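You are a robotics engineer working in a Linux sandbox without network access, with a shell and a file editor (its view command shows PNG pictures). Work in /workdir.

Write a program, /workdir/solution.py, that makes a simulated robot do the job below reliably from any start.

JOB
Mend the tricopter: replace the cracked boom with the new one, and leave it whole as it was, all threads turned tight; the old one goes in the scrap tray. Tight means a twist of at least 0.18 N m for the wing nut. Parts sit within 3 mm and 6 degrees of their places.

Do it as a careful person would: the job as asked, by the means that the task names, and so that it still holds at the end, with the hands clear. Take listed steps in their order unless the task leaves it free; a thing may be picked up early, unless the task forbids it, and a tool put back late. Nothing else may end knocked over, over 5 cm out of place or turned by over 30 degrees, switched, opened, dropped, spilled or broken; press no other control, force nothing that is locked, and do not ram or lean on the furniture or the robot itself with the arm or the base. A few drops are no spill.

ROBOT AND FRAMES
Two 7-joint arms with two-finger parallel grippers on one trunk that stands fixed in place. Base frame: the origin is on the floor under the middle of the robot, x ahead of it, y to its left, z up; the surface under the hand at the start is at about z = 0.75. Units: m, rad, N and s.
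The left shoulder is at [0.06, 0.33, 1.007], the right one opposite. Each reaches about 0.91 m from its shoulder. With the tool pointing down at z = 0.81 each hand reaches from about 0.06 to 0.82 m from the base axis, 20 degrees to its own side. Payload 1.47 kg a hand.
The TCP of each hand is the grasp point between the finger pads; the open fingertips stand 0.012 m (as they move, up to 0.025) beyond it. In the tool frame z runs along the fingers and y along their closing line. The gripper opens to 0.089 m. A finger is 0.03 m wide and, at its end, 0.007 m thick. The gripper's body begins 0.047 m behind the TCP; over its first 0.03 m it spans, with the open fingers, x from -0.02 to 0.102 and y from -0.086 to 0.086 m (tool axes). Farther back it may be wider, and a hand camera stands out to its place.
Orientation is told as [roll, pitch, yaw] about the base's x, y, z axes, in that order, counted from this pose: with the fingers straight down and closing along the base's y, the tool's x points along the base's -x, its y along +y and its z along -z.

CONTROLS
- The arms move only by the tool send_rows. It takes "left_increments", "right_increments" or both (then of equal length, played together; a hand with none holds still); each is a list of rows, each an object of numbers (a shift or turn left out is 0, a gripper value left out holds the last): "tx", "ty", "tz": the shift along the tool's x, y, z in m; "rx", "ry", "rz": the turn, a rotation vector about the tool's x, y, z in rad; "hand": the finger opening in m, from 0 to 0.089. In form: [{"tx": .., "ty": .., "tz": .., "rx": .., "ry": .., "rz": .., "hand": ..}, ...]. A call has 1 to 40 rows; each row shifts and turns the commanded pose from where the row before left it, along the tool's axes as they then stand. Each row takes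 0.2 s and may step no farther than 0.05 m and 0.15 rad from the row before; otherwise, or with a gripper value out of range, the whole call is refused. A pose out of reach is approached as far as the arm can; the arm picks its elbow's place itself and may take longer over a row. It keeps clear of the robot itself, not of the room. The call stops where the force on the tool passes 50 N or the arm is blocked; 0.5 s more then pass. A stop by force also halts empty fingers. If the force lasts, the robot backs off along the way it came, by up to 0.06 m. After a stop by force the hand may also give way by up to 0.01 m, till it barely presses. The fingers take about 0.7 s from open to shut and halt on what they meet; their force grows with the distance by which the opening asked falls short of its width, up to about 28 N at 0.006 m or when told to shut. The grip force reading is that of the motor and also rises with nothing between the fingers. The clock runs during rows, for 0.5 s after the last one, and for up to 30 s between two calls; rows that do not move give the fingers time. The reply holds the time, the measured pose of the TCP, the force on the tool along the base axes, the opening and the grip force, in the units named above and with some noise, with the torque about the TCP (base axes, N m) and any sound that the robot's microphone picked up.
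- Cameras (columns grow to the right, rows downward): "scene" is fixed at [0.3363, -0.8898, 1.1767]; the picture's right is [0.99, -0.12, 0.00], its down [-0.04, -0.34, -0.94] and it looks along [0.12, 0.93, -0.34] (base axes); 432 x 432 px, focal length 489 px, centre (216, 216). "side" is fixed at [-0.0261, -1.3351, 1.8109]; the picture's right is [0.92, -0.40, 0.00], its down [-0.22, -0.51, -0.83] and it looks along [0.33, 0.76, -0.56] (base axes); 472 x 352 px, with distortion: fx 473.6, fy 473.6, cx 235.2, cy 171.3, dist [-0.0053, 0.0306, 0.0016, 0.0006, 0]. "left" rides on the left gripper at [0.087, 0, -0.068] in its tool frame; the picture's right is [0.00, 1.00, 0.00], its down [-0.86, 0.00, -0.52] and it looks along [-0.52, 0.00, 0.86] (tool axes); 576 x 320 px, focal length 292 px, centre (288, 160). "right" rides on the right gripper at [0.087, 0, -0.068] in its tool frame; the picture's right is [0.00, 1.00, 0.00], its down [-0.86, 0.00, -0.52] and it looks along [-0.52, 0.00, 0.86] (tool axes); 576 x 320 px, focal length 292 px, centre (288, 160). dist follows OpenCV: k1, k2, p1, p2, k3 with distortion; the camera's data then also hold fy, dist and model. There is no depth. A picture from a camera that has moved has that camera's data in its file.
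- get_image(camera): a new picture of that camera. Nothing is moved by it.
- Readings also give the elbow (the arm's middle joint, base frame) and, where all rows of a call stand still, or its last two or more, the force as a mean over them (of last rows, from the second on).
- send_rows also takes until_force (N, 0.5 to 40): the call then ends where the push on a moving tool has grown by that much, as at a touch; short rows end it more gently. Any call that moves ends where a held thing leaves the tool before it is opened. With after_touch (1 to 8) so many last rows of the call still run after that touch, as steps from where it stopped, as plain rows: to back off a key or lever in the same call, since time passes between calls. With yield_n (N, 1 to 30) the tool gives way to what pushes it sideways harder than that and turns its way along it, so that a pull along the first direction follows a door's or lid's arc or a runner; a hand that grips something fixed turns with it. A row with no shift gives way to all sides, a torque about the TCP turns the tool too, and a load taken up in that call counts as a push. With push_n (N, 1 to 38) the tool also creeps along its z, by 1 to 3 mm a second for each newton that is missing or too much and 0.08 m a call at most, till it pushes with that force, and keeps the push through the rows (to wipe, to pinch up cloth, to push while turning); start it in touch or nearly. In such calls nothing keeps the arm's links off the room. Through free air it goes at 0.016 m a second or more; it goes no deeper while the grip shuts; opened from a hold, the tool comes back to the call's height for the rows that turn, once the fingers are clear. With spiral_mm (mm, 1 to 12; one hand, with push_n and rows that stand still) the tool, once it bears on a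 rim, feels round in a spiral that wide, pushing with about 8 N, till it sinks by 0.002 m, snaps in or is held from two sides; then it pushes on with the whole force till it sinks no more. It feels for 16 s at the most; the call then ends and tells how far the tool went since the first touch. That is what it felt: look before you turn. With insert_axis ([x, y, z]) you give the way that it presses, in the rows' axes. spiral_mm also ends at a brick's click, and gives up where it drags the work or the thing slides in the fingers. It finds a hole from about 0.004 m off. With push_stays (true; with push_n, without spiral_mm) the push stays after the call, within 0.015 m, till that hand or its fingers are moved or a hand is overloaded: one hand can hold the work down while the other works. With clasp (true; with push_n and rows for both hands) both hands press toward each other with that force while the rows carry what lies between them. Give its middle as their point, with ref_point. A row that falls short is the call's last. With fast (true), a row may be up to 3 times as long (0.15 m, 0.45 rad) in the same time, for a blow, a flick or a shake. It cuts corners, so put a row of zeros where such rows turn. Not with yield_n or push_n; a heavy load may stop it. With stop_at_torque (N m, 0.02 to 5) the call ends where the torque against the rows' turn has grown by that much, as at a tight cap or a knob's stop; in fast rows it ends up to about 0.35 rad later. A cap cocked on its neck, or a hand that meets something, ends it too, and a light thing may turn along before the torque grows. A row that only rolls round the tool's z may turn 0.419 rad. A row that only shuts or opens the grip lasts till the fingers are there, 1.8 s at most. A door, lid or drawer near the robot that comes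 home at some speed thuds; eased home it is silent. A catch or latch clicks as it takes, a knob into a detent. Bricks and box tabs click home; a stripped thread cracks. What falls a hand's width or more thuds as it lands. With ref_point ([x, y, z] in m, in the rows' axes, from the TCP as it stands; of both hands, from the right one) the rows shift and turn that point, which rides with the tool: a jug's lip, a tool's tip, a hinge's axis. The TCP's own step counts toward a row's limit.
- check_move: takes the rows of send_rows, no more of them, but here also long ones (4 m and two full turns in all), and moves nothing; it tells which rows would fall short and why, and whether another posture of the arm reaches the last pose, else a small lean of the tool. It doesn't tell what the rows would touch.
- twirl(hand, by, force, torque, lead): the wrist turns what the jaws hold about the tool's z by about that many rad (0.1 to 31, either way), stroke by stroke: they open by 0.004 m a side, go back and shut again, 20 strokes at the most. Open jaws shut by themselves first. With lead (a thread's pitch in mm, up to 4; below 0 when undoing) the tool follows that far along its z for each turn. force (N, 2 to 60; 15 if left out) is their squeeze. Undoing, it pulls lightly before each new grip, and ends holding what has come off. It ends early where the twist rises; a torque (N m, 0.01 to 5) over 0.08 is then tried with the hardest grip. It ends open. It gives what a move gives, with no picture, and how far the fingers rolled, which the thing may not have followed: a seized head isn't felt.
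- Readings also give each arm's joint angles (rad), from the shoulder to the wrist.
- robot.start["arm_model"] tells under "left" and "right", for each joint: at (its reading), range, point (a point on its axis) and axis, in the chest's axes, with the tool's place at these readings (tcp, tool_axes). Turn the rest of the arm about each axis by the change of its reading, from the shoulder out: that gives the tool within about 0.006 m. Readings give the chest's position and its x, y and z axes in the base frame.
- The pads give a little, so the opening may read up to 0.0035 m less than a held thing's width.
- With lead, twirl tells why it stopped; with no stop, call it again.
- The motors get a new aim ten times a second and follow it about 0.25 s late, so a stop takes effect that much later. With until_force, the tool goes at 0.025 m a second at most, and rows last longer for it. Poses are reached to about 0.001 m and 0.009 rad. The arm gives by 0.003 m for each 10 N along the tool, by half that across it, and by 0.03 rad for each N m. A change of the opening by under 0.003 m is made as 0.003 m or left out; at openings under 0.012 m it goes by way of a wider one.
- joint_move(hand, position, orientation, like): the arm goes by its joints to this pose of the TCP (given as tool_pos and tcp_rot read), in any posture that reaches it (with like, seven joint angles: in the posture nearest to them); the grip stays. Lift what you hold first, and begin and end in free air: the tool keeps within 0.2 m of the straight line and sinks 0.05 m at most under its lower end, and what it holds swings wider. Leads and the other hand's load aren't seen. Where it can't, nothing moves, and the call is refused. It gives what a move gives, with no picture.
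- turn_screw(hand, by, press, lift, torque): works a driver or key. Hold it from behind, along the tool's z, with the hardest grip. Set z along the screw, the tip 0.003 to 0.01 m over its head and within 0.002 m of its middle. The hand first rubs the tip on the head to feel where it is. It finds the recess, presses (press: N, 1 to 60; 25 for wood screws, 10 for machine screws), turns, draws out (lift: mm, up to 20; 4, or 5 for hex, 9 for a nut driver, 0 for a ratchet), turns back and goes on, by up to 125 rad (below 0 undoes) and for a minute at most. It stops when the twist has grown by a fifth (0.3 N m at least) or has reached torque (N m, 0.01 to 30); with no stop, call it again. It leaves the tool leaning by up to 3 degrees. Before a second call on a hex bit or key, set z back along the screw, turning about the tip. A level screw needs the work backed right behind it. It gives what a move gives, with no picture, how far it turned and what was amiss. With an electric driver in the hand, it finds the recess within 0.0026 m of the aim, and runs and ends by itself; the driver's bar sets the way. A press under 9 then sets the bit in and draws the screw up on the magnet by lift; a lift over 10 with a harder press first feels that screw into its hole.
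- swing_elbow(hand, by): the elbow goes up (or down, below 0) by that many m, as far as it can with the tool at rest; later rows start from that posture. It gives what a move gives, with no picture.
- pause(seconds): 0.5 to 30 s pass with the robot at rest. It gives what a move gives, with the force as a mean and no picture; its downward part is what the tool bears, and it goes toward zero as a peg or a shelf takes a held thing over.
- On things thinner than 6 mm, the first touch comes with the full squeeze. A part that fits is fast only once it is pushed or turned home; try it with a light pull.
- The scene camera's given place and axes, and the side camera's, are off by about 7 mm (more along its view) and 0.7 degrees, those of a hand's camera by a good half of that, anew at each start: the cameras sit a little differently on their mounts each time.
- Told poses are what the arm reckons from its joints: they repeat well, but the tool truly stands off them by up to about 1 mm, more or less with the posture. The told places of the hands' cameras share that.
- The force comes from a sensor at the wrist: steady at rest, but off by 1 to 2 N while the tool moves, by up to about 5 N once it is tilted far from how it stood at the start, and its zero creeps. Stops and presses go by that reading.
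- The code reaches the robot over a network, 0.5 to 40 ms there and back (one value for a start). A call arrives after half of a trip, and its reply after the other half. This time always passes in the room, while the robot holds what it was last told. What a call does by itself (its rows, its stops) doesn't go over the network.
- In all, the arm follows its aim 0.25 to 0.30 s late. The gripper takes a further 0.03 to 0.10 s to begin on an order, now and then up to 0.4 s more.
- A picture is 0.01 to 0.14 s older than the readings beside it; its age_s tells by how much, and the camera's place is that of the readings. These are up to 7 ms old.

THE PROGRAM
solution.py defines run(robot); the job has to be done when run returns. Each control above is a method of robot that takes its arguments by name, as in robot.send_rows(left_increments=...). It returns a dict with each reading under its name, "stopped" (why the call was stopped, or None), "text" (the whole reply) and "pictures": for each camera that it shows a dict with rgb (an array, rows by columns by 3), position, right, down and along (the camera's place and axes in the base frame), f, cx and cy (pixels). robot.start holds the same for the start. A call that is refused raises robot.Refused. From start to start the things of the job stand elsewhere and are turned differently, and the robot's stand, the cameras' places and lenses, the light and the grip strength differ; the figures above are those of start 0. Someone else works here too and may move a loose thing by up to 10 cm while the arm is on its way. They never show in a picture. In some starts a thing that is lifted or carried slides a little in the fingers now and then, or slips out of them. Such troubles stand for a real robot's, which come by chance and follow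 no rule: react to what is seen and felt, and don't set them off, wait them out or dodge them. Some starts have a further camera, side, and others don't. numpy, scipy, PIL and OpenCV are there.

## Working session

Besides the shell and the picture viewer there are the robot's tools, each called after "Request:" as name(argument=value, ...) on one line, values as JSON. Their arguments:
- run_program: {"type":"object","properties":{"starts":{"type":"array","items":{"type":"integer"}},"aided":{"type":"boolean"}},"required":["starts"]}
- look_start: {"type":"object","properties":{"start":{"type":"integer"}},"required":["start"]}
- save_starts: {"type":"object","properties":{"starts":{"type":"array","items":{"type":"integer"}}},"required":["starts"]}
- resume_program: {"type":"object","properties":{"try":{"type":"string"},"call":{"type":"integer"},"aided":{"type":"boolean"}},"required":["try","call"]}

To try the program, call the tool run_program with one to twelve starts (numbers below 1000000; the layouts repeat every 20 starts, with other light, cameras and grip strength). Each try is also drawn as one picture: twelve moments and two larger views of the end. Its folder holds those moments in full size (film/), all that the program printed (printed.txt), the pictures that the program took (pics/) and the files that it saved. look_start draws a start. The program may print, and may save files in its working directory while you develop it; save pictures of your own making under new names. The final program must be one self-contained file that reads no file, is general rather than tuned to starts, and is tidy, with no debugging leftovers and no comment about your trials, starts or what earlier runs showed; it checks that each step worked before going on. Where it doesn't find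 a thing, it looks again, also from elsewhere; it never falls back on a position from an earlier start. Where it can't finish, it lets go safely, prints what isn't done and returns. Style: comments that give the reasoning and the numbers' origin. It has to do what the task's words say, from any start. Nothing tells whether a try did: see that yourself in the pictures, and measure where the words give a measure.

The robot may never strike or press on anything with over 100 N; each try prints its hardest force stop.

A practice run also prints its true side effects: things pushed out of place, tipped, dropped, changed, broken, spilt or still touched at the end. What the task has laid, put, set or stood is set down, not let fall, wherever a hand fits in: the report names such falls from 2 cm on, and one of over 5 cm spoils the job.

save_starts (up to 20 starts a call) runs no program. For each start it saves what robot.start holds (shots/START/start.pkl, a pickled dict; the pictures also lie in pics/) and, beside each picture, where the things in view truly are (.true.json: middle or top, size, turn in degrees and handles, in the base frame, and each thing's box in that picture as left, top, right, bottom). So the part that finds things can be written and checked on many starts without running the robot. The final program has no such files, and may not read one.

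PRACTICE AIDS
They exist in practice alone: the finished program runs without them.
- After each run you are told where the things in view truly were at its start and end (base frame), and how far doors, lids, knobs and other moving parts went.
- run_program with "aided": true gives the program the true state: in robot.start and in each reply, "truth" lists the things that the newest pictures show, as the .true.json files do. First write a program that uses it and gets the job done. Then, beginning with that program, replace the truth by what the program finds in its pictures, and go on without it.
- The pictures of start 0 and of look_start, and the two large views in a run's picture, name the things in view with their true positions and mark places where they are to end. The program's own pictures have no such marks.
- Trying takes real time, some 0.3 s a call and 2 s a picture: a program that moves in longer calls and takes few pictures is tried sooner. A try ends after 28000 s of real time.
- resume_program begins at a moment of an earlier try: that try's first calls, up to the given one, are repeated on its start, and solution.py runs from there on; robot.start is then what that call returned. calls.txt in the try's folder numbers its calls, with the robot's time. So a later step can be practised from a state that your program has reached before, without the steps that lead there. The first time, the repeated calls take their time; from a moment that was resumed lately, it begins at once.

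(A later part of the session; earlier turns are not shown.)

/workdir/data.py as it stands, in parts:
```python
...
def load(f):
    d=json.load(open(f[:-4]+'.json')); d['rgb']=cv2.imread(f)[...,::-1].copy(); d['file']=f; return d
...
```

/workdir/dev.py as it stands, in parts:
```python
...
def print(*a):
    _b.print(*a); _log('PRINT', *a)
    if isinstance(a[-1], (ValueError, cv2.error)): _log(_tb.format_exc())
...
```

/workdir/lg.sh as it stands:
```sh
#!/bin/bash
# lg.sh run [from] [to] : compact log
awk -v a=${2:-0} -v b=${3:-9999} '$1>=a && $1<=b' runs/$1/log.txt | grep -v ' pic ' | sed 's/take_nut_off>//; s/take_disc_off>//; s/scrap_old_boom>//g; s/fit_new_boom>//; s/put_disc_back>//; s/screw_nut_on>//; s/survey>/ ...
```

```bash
    flanks = [view.on_table(place(level, stick(0.0, 0.08) + (0, y, -0.012))) for y in (-0.03, 0.03)]
    if min(flanks) < 0.2 or view.shown(T, BOOM) < 0.8 or view.filled(view.timber, T, [WOOD]) < 0.15 or \
            view.filled(view.red, T, BOOM) > 0.15:
        return 0.0
    colours = view.filled(view.timber | view.pale | view.red, T, [WOOD]) + view.filled(view.dark, T, BOOM[1:])
    return view.snugness(T, BOOM) * min(1.0, 0.4 + 0.5 * colours)


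def find_booms(view, z, wanted):
    """Booms that stand or lie on the table where wanted(point) holds, as (quality, pose), the best first.

    Each long patch of wood, or of anything but table, is tried both ways round, standing and on either side.
    """
    score, found = boom_score(view), []
    for blob in blobs(morph(view.timber | view.red, cv2.MORPH_CLOSE, 5), 60) + \
            blobs(morph(view.open & ~view.table, cv2.MORPH_OPEN, 3), 200):
        points = view.onto(blob, z + 0.015)
        middle = points.mean(0)
        spread, axes = np.linalg.eigh(np.cov(points[:, :2].T))
        length, width = np.sqrt(12 * np.maximum(spread[::-1], 0))       # a bar's variance is its length^2 / 12
        if not (0.028 < length < 0.21 and width < 0.07 and length > 1.8 * width and wanted(middle)) or \
                view.share(view.table, at(middle, z) + ring(0.05, 0, 24)) < 0.2:
            continue
        fits = []
        for yaw in math.atan2(axes[1, 1], axes[0, 1]) + np.array([0, math.pi]):
            for rest in (np.eye(4), lying_boom(1), lying_boom(-1)):
                seeds = [frame(at(middle - s * heading(yaw), z), yaw) @ rest for s in np.arange(0.0, 0.1, 0.008)]
                fits.append(climb(score, max(seeds, key=score), (0.004, 0.004, 0.06), 4, boom_nudged))
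        found.append((boom_quality(view, best_of(fits)), best_of(fits)))
    return sorted(found, key=lambda fit: -fit[0])


def find_rivet(view, T):
    """Pixel of the rivet within 8 mm of where pose T has it, or None.

    It mirrors its surroundings and may be light or dark, so it is sought as a spot 4 mm wide that differs in any
    way from an even, wooden ring round it.
    """
    step = 0.00025
    points, uv = view.patch(place(T, RIVET), 0.012, step)
    colour = np.stack([view.sample(view.norm[..., c], uv) for c in range(3)], -1)
    r = np.hypot(*np.meshgrid(*[np.arange(-16, 17) * step] * 2))

    def mean(layer, kernel):
        return cv2.filter2D(layer, -1, np.float32(kernel / kernel.sum()))
    rim, core = abs(r - 0.0035) < 0.0004, r < 0.0018
    around = mean(colour, rim)
    uneven = np.sqrt(np.abs(mean(colour ** 2, rim) - around ** 2).sum(2))
    differs = np.sqrt(np.abs(mean(colour ** 2, core) - 2 * around * mean(colour, core) + around ** 2).sum(2))
    wooden = mean(view.sample(view.timber | (view.pale & (view.norm[..., 0] > 0.85)), uv), rim) > 0.8
    score = ((differs - 2 * uneven) * wooden / (around[..., 0] + 0.1))[16:-16, 16:-16]
    if score.max() < 0.08:
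        return None
    i, j = np.array(np.unravel_index(score.argmax(), score.shape)) + 16
    window = np.s_[i - 16:i + 17, j - 16:j + 17]
    contrast = np.linalg.norm(colour[window] - around[i, j], axis=2) / differs[i, j]
    weight = np.clip(contrast - 0.25, 0, 0.4) * (r < 0.0032)
    return view.pixels((weight[..., None] * points[window]).sum((0, 1)) / weight.sum())


def fit_boom(view, T):
    """An upright boom near T, or None: its line by its outline, its place along that line by the rivet."""
    _, T = climb(boom_score(view), T, (0.002, 0.002, 0.03), 4, boom_nudged)
    uv = find_rivet(view, T)
    if uv is None:
        return None
    rivet, motor = view.onto(uv, T[2, 3] + RIVET[2]), place(T, (0.09, 0, 0))
    return frame(at(rivet, T[2, 3]), math.atan2(motor[1] - rivet[1], motor[0] - rivet[0]))


def cracked(view, T):
    """The cracked boom wears a band of red tape, which covers a fifth of this stretch of its stick."""
    return view.share(view.red, place(T, stick(0.015, 0.07))) > 0.06


def taken(view, T):
    """Is there a wooden stick in this seat, with table beside it?"""
    flanks = np.vstack([stick(0.04, 0.07) + (0, y, -0.005) for y in (-0.018, 0.018)])
    return view.share(view.timber | view.red | view.pale, place(T, stick(0.03, 0.07))) > 0.5 and \
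        view.filled(view.wood, T, [WOOD]) > 0.12 and view.on_table(place(T, flanks)) > 0.3


# ================================================================ finding the hub

def plate_edges(view, T, reach):
    """Where the plate meets the table, within reach pixels of its outline at pose T.

    Gives points on the plate's rim, the outline's normals there, and the pixels at which the edge was found.
    """
    uv, hull = view.hull(place(T, PLATE))
    points, normals = [np.zeros((0, 3))], [np.zeros((0, 2))]
    for a, b in zip(hull, np.roll(hull, -1)):
        side = uv[b] - uv[a]
        n = int(min(60, np.linalg.norm(side) / 3))
        if n > 2:
            t = (np.arange(1, n - 1)[:, None] + 0.5) / n
            points.append(PLATE[a] + t * (PLATE[b] - PLATE[a]))
            normals.append(np.tile(np.array([side[1], -side[0]]) / np.linalg.norm(side), (len(t), 1)))
    points, normals = np.vstack(points), np.vstack(normals)
    if not len(points):
        return points, normals, normals
    # Along each normal, in half pixels: the edge is the middle of the steepest rise in brightness over 3 px.
    uv = view.pixels(place(T, points))
    s = np.arange(-reach - 3, reach + 3.1, 0.5)
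    profile = view.sample(view.norm[..., 1], uv[:, None] + s[:, None] * normals[:, None])
    rise = profile[:, 6:] - profile[:, :-6]
    peak = rise[:, 3:-3].argmax(1) + 3
    top = rise[np.arange(len(rise)), peak]
    weight = np.clip(rise - 0.6 * top[:, None], 1e-9, None) * (abs(np.arange(rise.shape[1]) - peak[:, None]) <= 4)
    found = uv + (weight @ s[3:-3] / weight.sum(1))[:, None] * normals
    good = (top > 0.1) & (np.abs(found - view.centre) < view.centre - 5).all(1) & \
        (view.sample(view.table, found + 4 * normals) > 0.5) & \
        (view.sample(view.dark | view.pale, found - 3 * normals) > 0.5)
    return points[good], normals[good], found[good]


def fit_hub(view, T):
    """The hub's exact pose from its plate's edges, if it lies within a few mm of T and three sides show; or None."""
    def misses(x):
        return ((view.pixels(place(nudged(T, x), points)) - uv) * normals).sum(1)
    x = np.zeros(3)
    for reach in (6, 3):
        points, normals, uv = plate_edges(view, nudged(T, x), reach)
        x = solve(lambda x: np.r_[misses(x), x / (0.01, 0.01, 0.2)], x)
    on_edge = points[abs(misses(x)) < 1]
    sides = np.round(np.arctan2(on_edge[:, 1], on_edge[:, 0]) / (math.pi / 3)).astype(int) % 6
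    if len(on_edge) < 15 or (np.bincount(sides) >= 3).sum() < 3:
        return None
    # The plate looks the same every sixth of a turn; the battery tells if it has been turned that far.
    sixths = [nudged(T, x) @ turned(k * math.pi / 3) for k in range(6)]
    purple = [view.share(view.purple, place(S, BATTERY_TOP)) for S in sixths]
    return sixths[np.argmax(purple) if max(purple) > purple[0] + 0.15 else 0]


def find_hub(view, z, prior=None):
    """The hub's rough pose, anywhere in the picture, or None: a wide patch with two or three sticks fanning out.

    Which seat is the cracked boom's is told by the red tape, or later on by the prior.
    """
    wood = Evidence(view, 1.0 * (view.timber | view.red) + 0.6 * view.pale - view.table - view.purple)
    plate = Evidence(view, 1.0 * (view.open & ~view.table) - view.table)

    def score(T):
        return plate(place(T, PLATE)) + sum(wood(place(seat(T, k), WOOD)) for k in range(3))
    things = view.plan(view.open & ~(view.table | view.red | view.purple), z + 0.01) > 0.5
    inside = depth(morph(things, cv2.MORPH_CLOSE, 5))
    while inside.max() > 0.028:                         # the plate's middle lies 43 mm from its sides
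        middle = at(GRID[np.unravel_index(inside.argmax(), inside.shape)], z)
        inside[distances(middle) < 0.08] = 0
        if view.share(view.table, middle + ring(0.085, 0, 36)) < 0.25:
            continue
        fits = [climb(score, frame(middle, yaw), (0.008, 0.008, 0.1), 2) for yaw in np.arange(6) * THIRD / 6]
        _, T = climb(score, best_of(fits), (0.002, 0.002, 0.03), 3)
        seats = [k for k in range(3) if taken(view, seat(T, k))]
        if len(seats) < 2 or view.snugness(T, [PLATE] + [place(seat(np.eye(4), k), WOOD) for k in range(3)]) < 0.55:
            continue
        if prior is not None:
            return frame(origin(T), yaw_of(prior) + wrap(yaw_of(T) - yaw_of(prior), THIRD))
        taped = [k for k in seats if cracked(view, seat(T, k))]
        if len(taped) == 1:
            return T @ turned(taped[0] * THIRD)
    return None


# ================================================================ finding the tray

def find_tray(view, z, prior=None):
    """The tray's pose, or None. With a prior a fifth of it is enough: what does not show is left as it was."""
    evidence = Evidence(view, 1.0 * view.red - view.table)

    def score(T):                                       # each mm from the prior has to gain two pixels
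        return evidence(place(T, TRAY)) - (0 if prior is None else 2000 * apart(origin(T), origin(prior)))
    seeds = [] if prior is None else [prior]
    for blob in blobs(view.red, 600):
        middle = view.onto(blob, z + 0.02).mean(0)
        seeds += [frame(at(middle, z), yaw) for yaw in np.arange(4) * math.pi / 4]
    if not seeds:
        return None
    T = best_of(climb(score, T, (0.02, 0.02, 0.2), 5) for T in seeds)
    fits = view.snugness(T, [TRAY], 0.015) > 0.75 and view.filled(view.red, T, [TRAY]) > 0.5
    return T if fits and view.shown(T, [TRAY]) > (0.5 if prior is None else 0.2) else None


# ================================================================ finding the wing nut

def greyness(view):
    """From 0 to 1: how much each pixel looks like steel, being neither green nor warm, or else very bright."""
    r, g, b = view.norm.transpose(2, 0, 1) + 0.01
    grey = np.clip(np.minimum(1.25 - 1.5 * (g - r) / g / 0.167, (0.68 - (r - b) / r) / 0.4), 0, 1)
    bright = np.clip((np.minimum(r * 1.2, b * 1.09) - 1.25) / 0.15, 0, 1)
    return np.maximum(np.maximum(grey * ~view.wood, bright) * ~view.purple, view.glare) * view.open


def nut_picture(view, T, corner, size):
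    """Which pixels of a square cut-out the nut would make grey at pose T; drawn at three times the size.

    Steel is a mirror. A face that throws the view up into the room, or onto the nut itself, looks grey. One that
    throws it down looks as green as the table.
    """
    canvas = np.zeros((3 * size, 3 * size), np.uint8)
    eye = (view.eye - origin(T)) @ T[:3, :3]
    for solid in sorted(NUT_SOLIDS, key=lambda s: -np.linalg.norm(s[0][0].mean(0) - eye)):
        for face, normal in solid:
            ray = face[0] - eye
            if ray @ normal < 0:
                skyward = (ray - 2 * (ray @ normal) * normal) @ T[2, :3] > 0
                inward = normal[0] * face[0, 0] < -0.003 and upright(T)
                uv = (view.pixels(place(T, face)) - corner) * 3 + 1
                cv2.fillConvexPoly(canvas, np.round(uv * 16).astype(np.int32), 255 * int(skyward or inward), shift=4)
    return cv2.resize(canvas, (size, size), interpolation=cv2.INTER_AREA) / 255


def fit_nut(view, grey, seeds):
    """The pose near one of the seeds whose drawing is most like the picture, as (overlap from 0 to 1, pose)."""
    uv = np.vstack([view.pixels(place(T, NUT)) for T in seeds])
    corner, size = np.floor(uv.min(0) - 12).astype(int), min(200, int(np.ptp(uv, axis=0).max()) + 24)
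    seen = cv2.warpAffine(grey, np.float32([[1, 0, -corner[0]], [0, 1, -corner[1]]]), (size, size))

    def score(T):                                       # the squared difference, less its constant part
        drawn = cv2.GaussianBlur(nut_picture(view, T, corner, size), (0, 0), 0.8)
        return float((drawn * (2 * seen - drawn)).sum())
    fits = [climb(score, T, (0.002, 0.002, 0.15), 2) for T in sorted(seeds, key=score)[-max(3, len(seeds) // 12):]]
    _, T = climb(score, best_of(fits), (0.0005, 0.0005, 0.04), 3)
    uv, hull = view.hull(place(T, NUT))
    near = cv2.fillConvexPoly(np.zeros((size, size), np.uint8), (uv[hull] - corner).astype(np.int32), 1)
    drawn = nut_picture(view, T, corner, size)
    either = np.maximum(drawn, seen) * morph(near, cv2.MORPH_DILATE, 7)
    return np.minimum(drawn, seen).sum() / max(1.0, either.sum()), T


def nut_quality(view, z, overlap, T):
    """A fit's overlap, cut down where the rest does not agree: the nut is whole, on bare table and not black.

    If it stands on either end, its dark bore has to show. Of two equally good fits, the upright one wins.
    """
    around = at(place(T, (0, 0, 0.011)), z + 0.01) + ring(0.024, 0, 24)
    faces = [NUT_SOLIDS[0][1][0]] if upright(T) else [solid[0][0] for solid in NUT_SOLIDS]
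    if view.share(view.open, place(T, NUT)) < 0.9 or view.on_table(around) < 0.65 or \
            view.filled(view.dark, T, faces) > 0.45:
        return 0.0
    if upright(T) or inverted(T):
        rings = [place(T, ring(r, 0.0115 * upright(T), 16)) for r in (0.0062, 0.002)]
        rim, bore = (np.median(view.sample(view.norm[..., 1], view.pixels(points))) for points in rings)
        overlap -= 0.17 * (bore > 0.8 * rim) + 0.05 * inverted(T)
    return overlap


def find_nut(view, z, prior, wanted):
    """The nut's pose on the table, in any of its rests: at the prior, or else where wanted(point) holds; or None."""
    grey = greyness(view)

    def rated(seeds):
        overlap, T = fit_nut(view, grey, seeds)
        return nut_quality(view, z, overlap, T), T
    if prior is not None:
        fits = [rated([prior]), rated(inverted_nuts(at(origin(prior), z)))]
        if max(quality for quality, _ in fits) > 0.68:
            return best_of(fits)
    fits = [(0.62, None)]
    for blob in blobs(morph((grey > 0.6) & (view.norm[..., 1] > 0.45), cv2.MORPH_CLOSE, 3), 25):
        points = view.onto(blob, z + 0.012)
        middle = at(np.median(points, 0), z)
        if 0.012 < np.ptp(points, axis=0).max() < 0.05 and wanted(middle) and \
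                view.on_table(middle + ring(0.03, 0.01, 24)) > 0.55:
            under_top = at(np.median(view.onto(blob, z + 0.021), 0), z)
            fits += [rated(standing_nuts(middle)), rated(lying_nuts(middle)), rated(inverted_nuts(under_top))]
    return best_of(fits)


# ================================================================ finding a grip on a part in any pose
# A part that has fallen onto or against something fits none of the poses above. Then four views from all round
# give its rough body, and a pinch is sought for which the fingers find room.

def relief(pieces, points):
    """A height map of the pieces over a level patch of points."""
    step = points[0, 1, 0] - points[0, 0, 0]
    heights = points[..., 2].copy()
    for piece in pieces:
        corners = np.round((piece[:, :2] - points[0, 0, :2]) / step).astype(np.int32)
        covered = cv2.fillConvexPoly(np.zeros(heights.shape, np.uint8), cv2.convexHull(corners), 1)
        heights = np.maximum(heights, covered * piece[:, 2].max())
    return heights


def carve(views, masks, points, floor):
    """The six largest bodies above the floor that fall into the masks of the views, each as a cloud of points.

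    A view votes 1 for a point in its mask and 0.75 against one outside, and not at all where it cannot see. It
    takes two votes, or three for a body's core. As all views look down, a body comes out drawn up and down to a
    peak, so only 12 mm to either side of its widest layer are kept.
    """
    space = points + np.arange(0.003, 0.065, 0.002)[:, None, None, None] * UP
    votes = sum(view.sample(1.0 * mask - 0.75 * (view.open & ~mask), view.pixels(space))
                for view, mask in zip(views, masks))
    labels, _ = ndimage.label((votes > 1.9) & (space[..., 2] > floor + 0.002))
    bodies = []
    for label in np.argsort(-np.bincount(labels.ravel())[1:])[:6] + 1:
        body = labels == label
        body[abs(np.arange(len(body)) - body.sum((1, 2)).argmax()) > 6] = False
        core = body & (votes > 2.9)
        bodies.append(space[core if core.sum() > 0.15 * body.sum() else body])
    return bodies


def sticks_through(bodies, views, masks):
    """For each wooden body, the boom's whole stick that fits all views best, as a cloud of points."""
    whole = box((-0.067, 0.067), (-0.006, 0.006), (-0.006, 0.006))
    evidence = [Evidence(view, 1.2 * mask - 0.2 * view.open - 0.8 * view.table) for view, mask in zip(views, masks)]
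    sticks = []
    for spots in (body for body in bodies if len(body) > 100):
        axis = np.linalg.eigh(np.cov(spots[:, :2].T))[1][:, 1]
        _, T = climb(lambda T: sum(weigh(place(T, whole)) for weigh in evidence),
                     frame(spots.mean(0), math.atan2(axis[1], axis[0])), (0.02, 0.004, 0.004, 0.1, 0.15), 4,
                     lambda T, x: T @ frame(x[:3], *x[3:]))
        if np.median([view.filled(mask, T, [whole]) for view, mask in zip(views, masks)]) > 0.5:
            sticks.append(place(T, box(np.arange(-0.066, 0.067, 0.002), (-0.006, 0.006), (0.0, 0.004))))
    return sticks


def pinch_for(spots, widest, points, floor, play=0.0065):
    """The best pinch on a cloud of points, as (pose of the fingertips, opening), or None.

    The fingers are 30 mm wide and 7 mm thick, get 3 mm of room all round and open by the play on either side.
    Best is a pinch that reaches 8 mm below the part's middle, is narrow and lies near its centre.
    """
    middle, fits = spots.mean(0), [(-np.inf, None)]
    for yaw in np.arange(18) * math.pi / 18:
        axes = turned(yaw)[:3, :2]
        (u, v), (x, y) = ((spots - middle) @ axes).T, np.moveaxis((points - middle) @ axes, -1, 0)
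        for along in np.linspace(min(u.min() + 0.014, -0.006), max(u.max() - 0.014, 0.006), 13):
            between = abs(u - along) < 0.015
            if between.mean() < 0.12 or np.ptp(v[between]) > widest:
                continue
            across, half = (v[between].max() + v[between].min()) / 2, np.ptp(v[between]) / 2
            height, beside = spots[between, 2].mean(), abs(y - across) - half
            swept = (abs(x - along) < 0.018) & (beside > -0.003) & (beside < play + 0.01)
            tips = max(floor[swept].max(initial=0) + 0.002, height - 0.014)
            if tips < height:
                pinch = frame(at(middle + axes @ (along, across), tips), yaw), 2 * (half + play)
                fits.append((min(height - tips, 0.008) - 0.3 * half - 0.1 * abs(along), pinch))
    return best_of(fits)
EOF
awk 'length>120' see.py | head; python3 -m pyflakes see.py
```

```text
python3.13: No module named pyflakes
```

```bash
cd /workdir && python3 - <<'EOF'
import pickle,numpy as np
np.set_printoptions(suppress=True,precision=3)
S=pickle.load(open('shots/0/start.pkl','rb')); m=S['arm_model']['right']
print({k:np.array(v) for k,v in m.items()})
EOF
grep -h "nut rise" runs/0{32,36,43}_*/log.txt | awk '{print $5}' | sort -g | awk '{a[NR]=$1} END{print NR,a[1],a[int(NR/2)],a[int(NR*.9)],a[NR]}'; for d in runs/032_*; do grep "nut rise" $d/log.txt | tail -1 | awk '{printf "%.4f ",$5}'; done; echo; W=140 ./lg.sh 043_start24 290 326
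```

```text
{'at': array([ 1.438, -0.428, -0.856,  2.072, -0.326,  1.37 , -2.445]), 'range': array([[-3.054,  3.054],
       [-2.025,  2.059],
       [-3.054,  3.054],
       [-0.052,  3.159],
       [-3.054,  3.054],
       [-1.658,  3.107],
       [-3.054,  3.054]]), 'point': array([[ 0.06 , -0.33 ,  0.   ],
       [ 0.06 , -0.33 ,  0.   ],
       [ 0.044, -0.45 ,  0.267],
       [ 0.087, -0.425,  0.281],
       [ 0.372, -0.219,  0.285],
       [ 0.372, -0.219,  0.285],
       [ 0.43 , -0.17 ,  0.188]]), 'axis': array([[ 0.   ,  0.   ,  1.   ],
       [-0.991,  0.132,  0.   ],
       [-0.055, -0.411,  0.91 ],
       [-0.559,  0.768,  0.313],
       [ 0.752,  0.628, -0.199],
       [-0.641,  0.767, -0.001],
       [ 0.001, -0.001, -1.   ]]), 'slides': array([False, False, False, False, False, False, False]), 'tcp': array([ 0.43 , -0.171,  0.038]), 'tool_axes': array([[-1.   , -0.   , -0.001],
       [-0.   ,  1.   , -0.001],
       [ 0.001, -0.001, -1.   ]])}
88 None 0.0 0.000527034514440373 0.005644172598311422
0.0004 0.0000 0.0000 0.0000 0.0000 0.0000 0.0000 0.0000 0.0005 0.0005 0.0000 0.0003 
290 439 r tighten_nut>tighten 2 p [0.5613,-0.1556,0.8172] y -1.834 q7 -1.103 F [-2.0,0.2,19.1] T 0.02 g 0.004 
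291 440 r tighten_nut>tighten 2 p [0.5614,-0.1557,0.8171] y -2.08 q7 -0.873 F [-1.4,0.3,18.5] T 0.01 g 0.004 
292 441 r tighten_nut>tighten 2 p [0.5614,-0.1557,0.817] y -2.333 q7 -0.639 F [-0.9,0.3,18.3] T 0.02 g 0.004 
293 442 r tighten_nut>tighten 2 p [0.5615,-0.1557,0.817] y -2.574 q7 -0.417 F [-1.8,-0.4,18.8] T 0.0 g 0.004 
294 443 r tighten_nut>tighten 2 p [0.5614,-0.1556,0.8169] y -2.839 q7 -0.183 F [-1.5,-0.4,19.0] T 0.02 g 0.004 
295 444 r tighten_nut>tighten 2 p [0.5614,-0.1558,0.8168] y -3.084 q7 0.038 F [-1.8,-0.4,19.3] T 0.02 g 0.004 
296 445 r tighten_nut>tighten 2 p [0.5614,-0.1557,0.8167] y 2.95 q7 0.274 F [-1.8,-0.6,19.5] T 0.02 g 0.004 
297 446 r tighten_nut>tighten 2 p [0.5615,-0.1557,0.8166] y 2.705 q7 0.496 F [-2.4,-0.8,20.1] T 0.02 g 0.004 
298 446 r tighten_nut>tighten 2 p [0.5614,-0.1558,0.8165] y 2.461 q7 0.707 F [-1.8,-0.4,20.6] T 0.02 g 0.004 
299 448 r tighten_nut>tighten 2 p [0.5616,-0.1556,0.8161] y 2.215 q7 0.934 F [0.3,0.5,19.0] T 0.04 g 0.004 
300 449 r tighten_nut>tighten 2 p [0.5615,-0.1556,0.816] y 1.988 q7 1.141 F [-0.7,0.5,19.8] T 0.06 g 0.004 
301 450 r tighten_nut>tighten 2 p [0.5615,-0.1556,0.816] y 1.782 q7 1.332 F [0.1,0.5,18.0] T 0.15 g 0.004 
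302 450 r tighten_nut>tighten 1 p [0.5616,-0.1556,0.8159] y 1.66 q7 1.442 F [-0.3,0.8,18.8] T 0.19 g 0.004 
303 451 r tighten_nut>tighten 1 p [0.5614,-0.1556,0.8159] y 1.567 q7 1.515 F [-0.2,1.2,18.6] T 0.2 g 0.0043 
304 452 r tighten_nut>tighten 1 p [0.5616,-0.1557,0.8158] y 1.487 q7 1.585 F [0.4,1.1,17.5] T 0.27 g 0.0043 
305 453 r tighten_nut>tighten 1 p [0.5616,-0.1557,0.8158] y 1.532 q7 1.541 F [0.1,1.5,18.1] T -0.18 g 0.004 
306 455 r tighten_nut>tighten>leave_nut 3 p [0.5611,-0.1559,0.8169] y 1.538 q7 1.55 F [-0.3,-0.1,-0.2] T -0.02 g 0.004 
307 457 r tighten_nut>tighten>leave_nut 1 p [0.5614,-0.1554,0.8173] y 1.538 q7 1.552 F [-0.61,-0.11,-0.49] T -0.01 g 0.0449 
308 458 r inspect>nut_on_stud>over_hub 3 p [0.5614,-0.1553,0.8554] y 1.538 q7 1.597 F [-0.7,0.0,-0.3] T -0.02 g 0.0449 
309 461 r inspect>nut_on_stud>over_hub 14 p [0.5619,-0.1557,0.8553] y -2.808 q7 -0.185 F [0.1,-0.1,0.0] T -0.01 g 0.0449 
311 463 hub [ 0.5614 -0.1559 0.7502] -173.0 err [0.5 0.9] 0.0 tilt 0 z [0.75,0.788]
311 463 nut rise 0.0
312 464 r inspect>around 2 p [0.5616,-0.156,0.8754] y -2.808 q7 -0.068 F [-0.6,-0.1,-0.2] T -0.02 g 0.0449 
313 468 r inspect>around 17 p [0.5435,-0.1471,0.9607] y -0.457 q7 -2.321 F [-0.5,-0.1,-0.4] T -0.01 g 0.0799 
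317 472 r inspect>around 12 p [0.5706,-0.1384,0.9602] y -2.007 q7 -0.792 F [-0.5,0.0,-0.2] T -0.01 g 0.0799 
320 476 r inspect>around 12 p [0.5795,-0.1652,0.9607] y 2.674 q7 0.712 F [-0.7,-0.2,-0.2] T -0.01 g 0.0799 
323 480 r inspect>around 12 p [0.553,-0.1737,0.9605] y 1.126 q7 2.262 F [-0.3,0.2,-0.1] T -0.02 g 0.0799 
325 480 PRINT The tricopter is mended.
326 483 r joint finish>withdraw [0.3405,-0.4837,1.0504] E [-0.01,-0.2391,1.2819] [-0.81 -0.57 0.23 2.3 0.13 1.39 2.12] 
```

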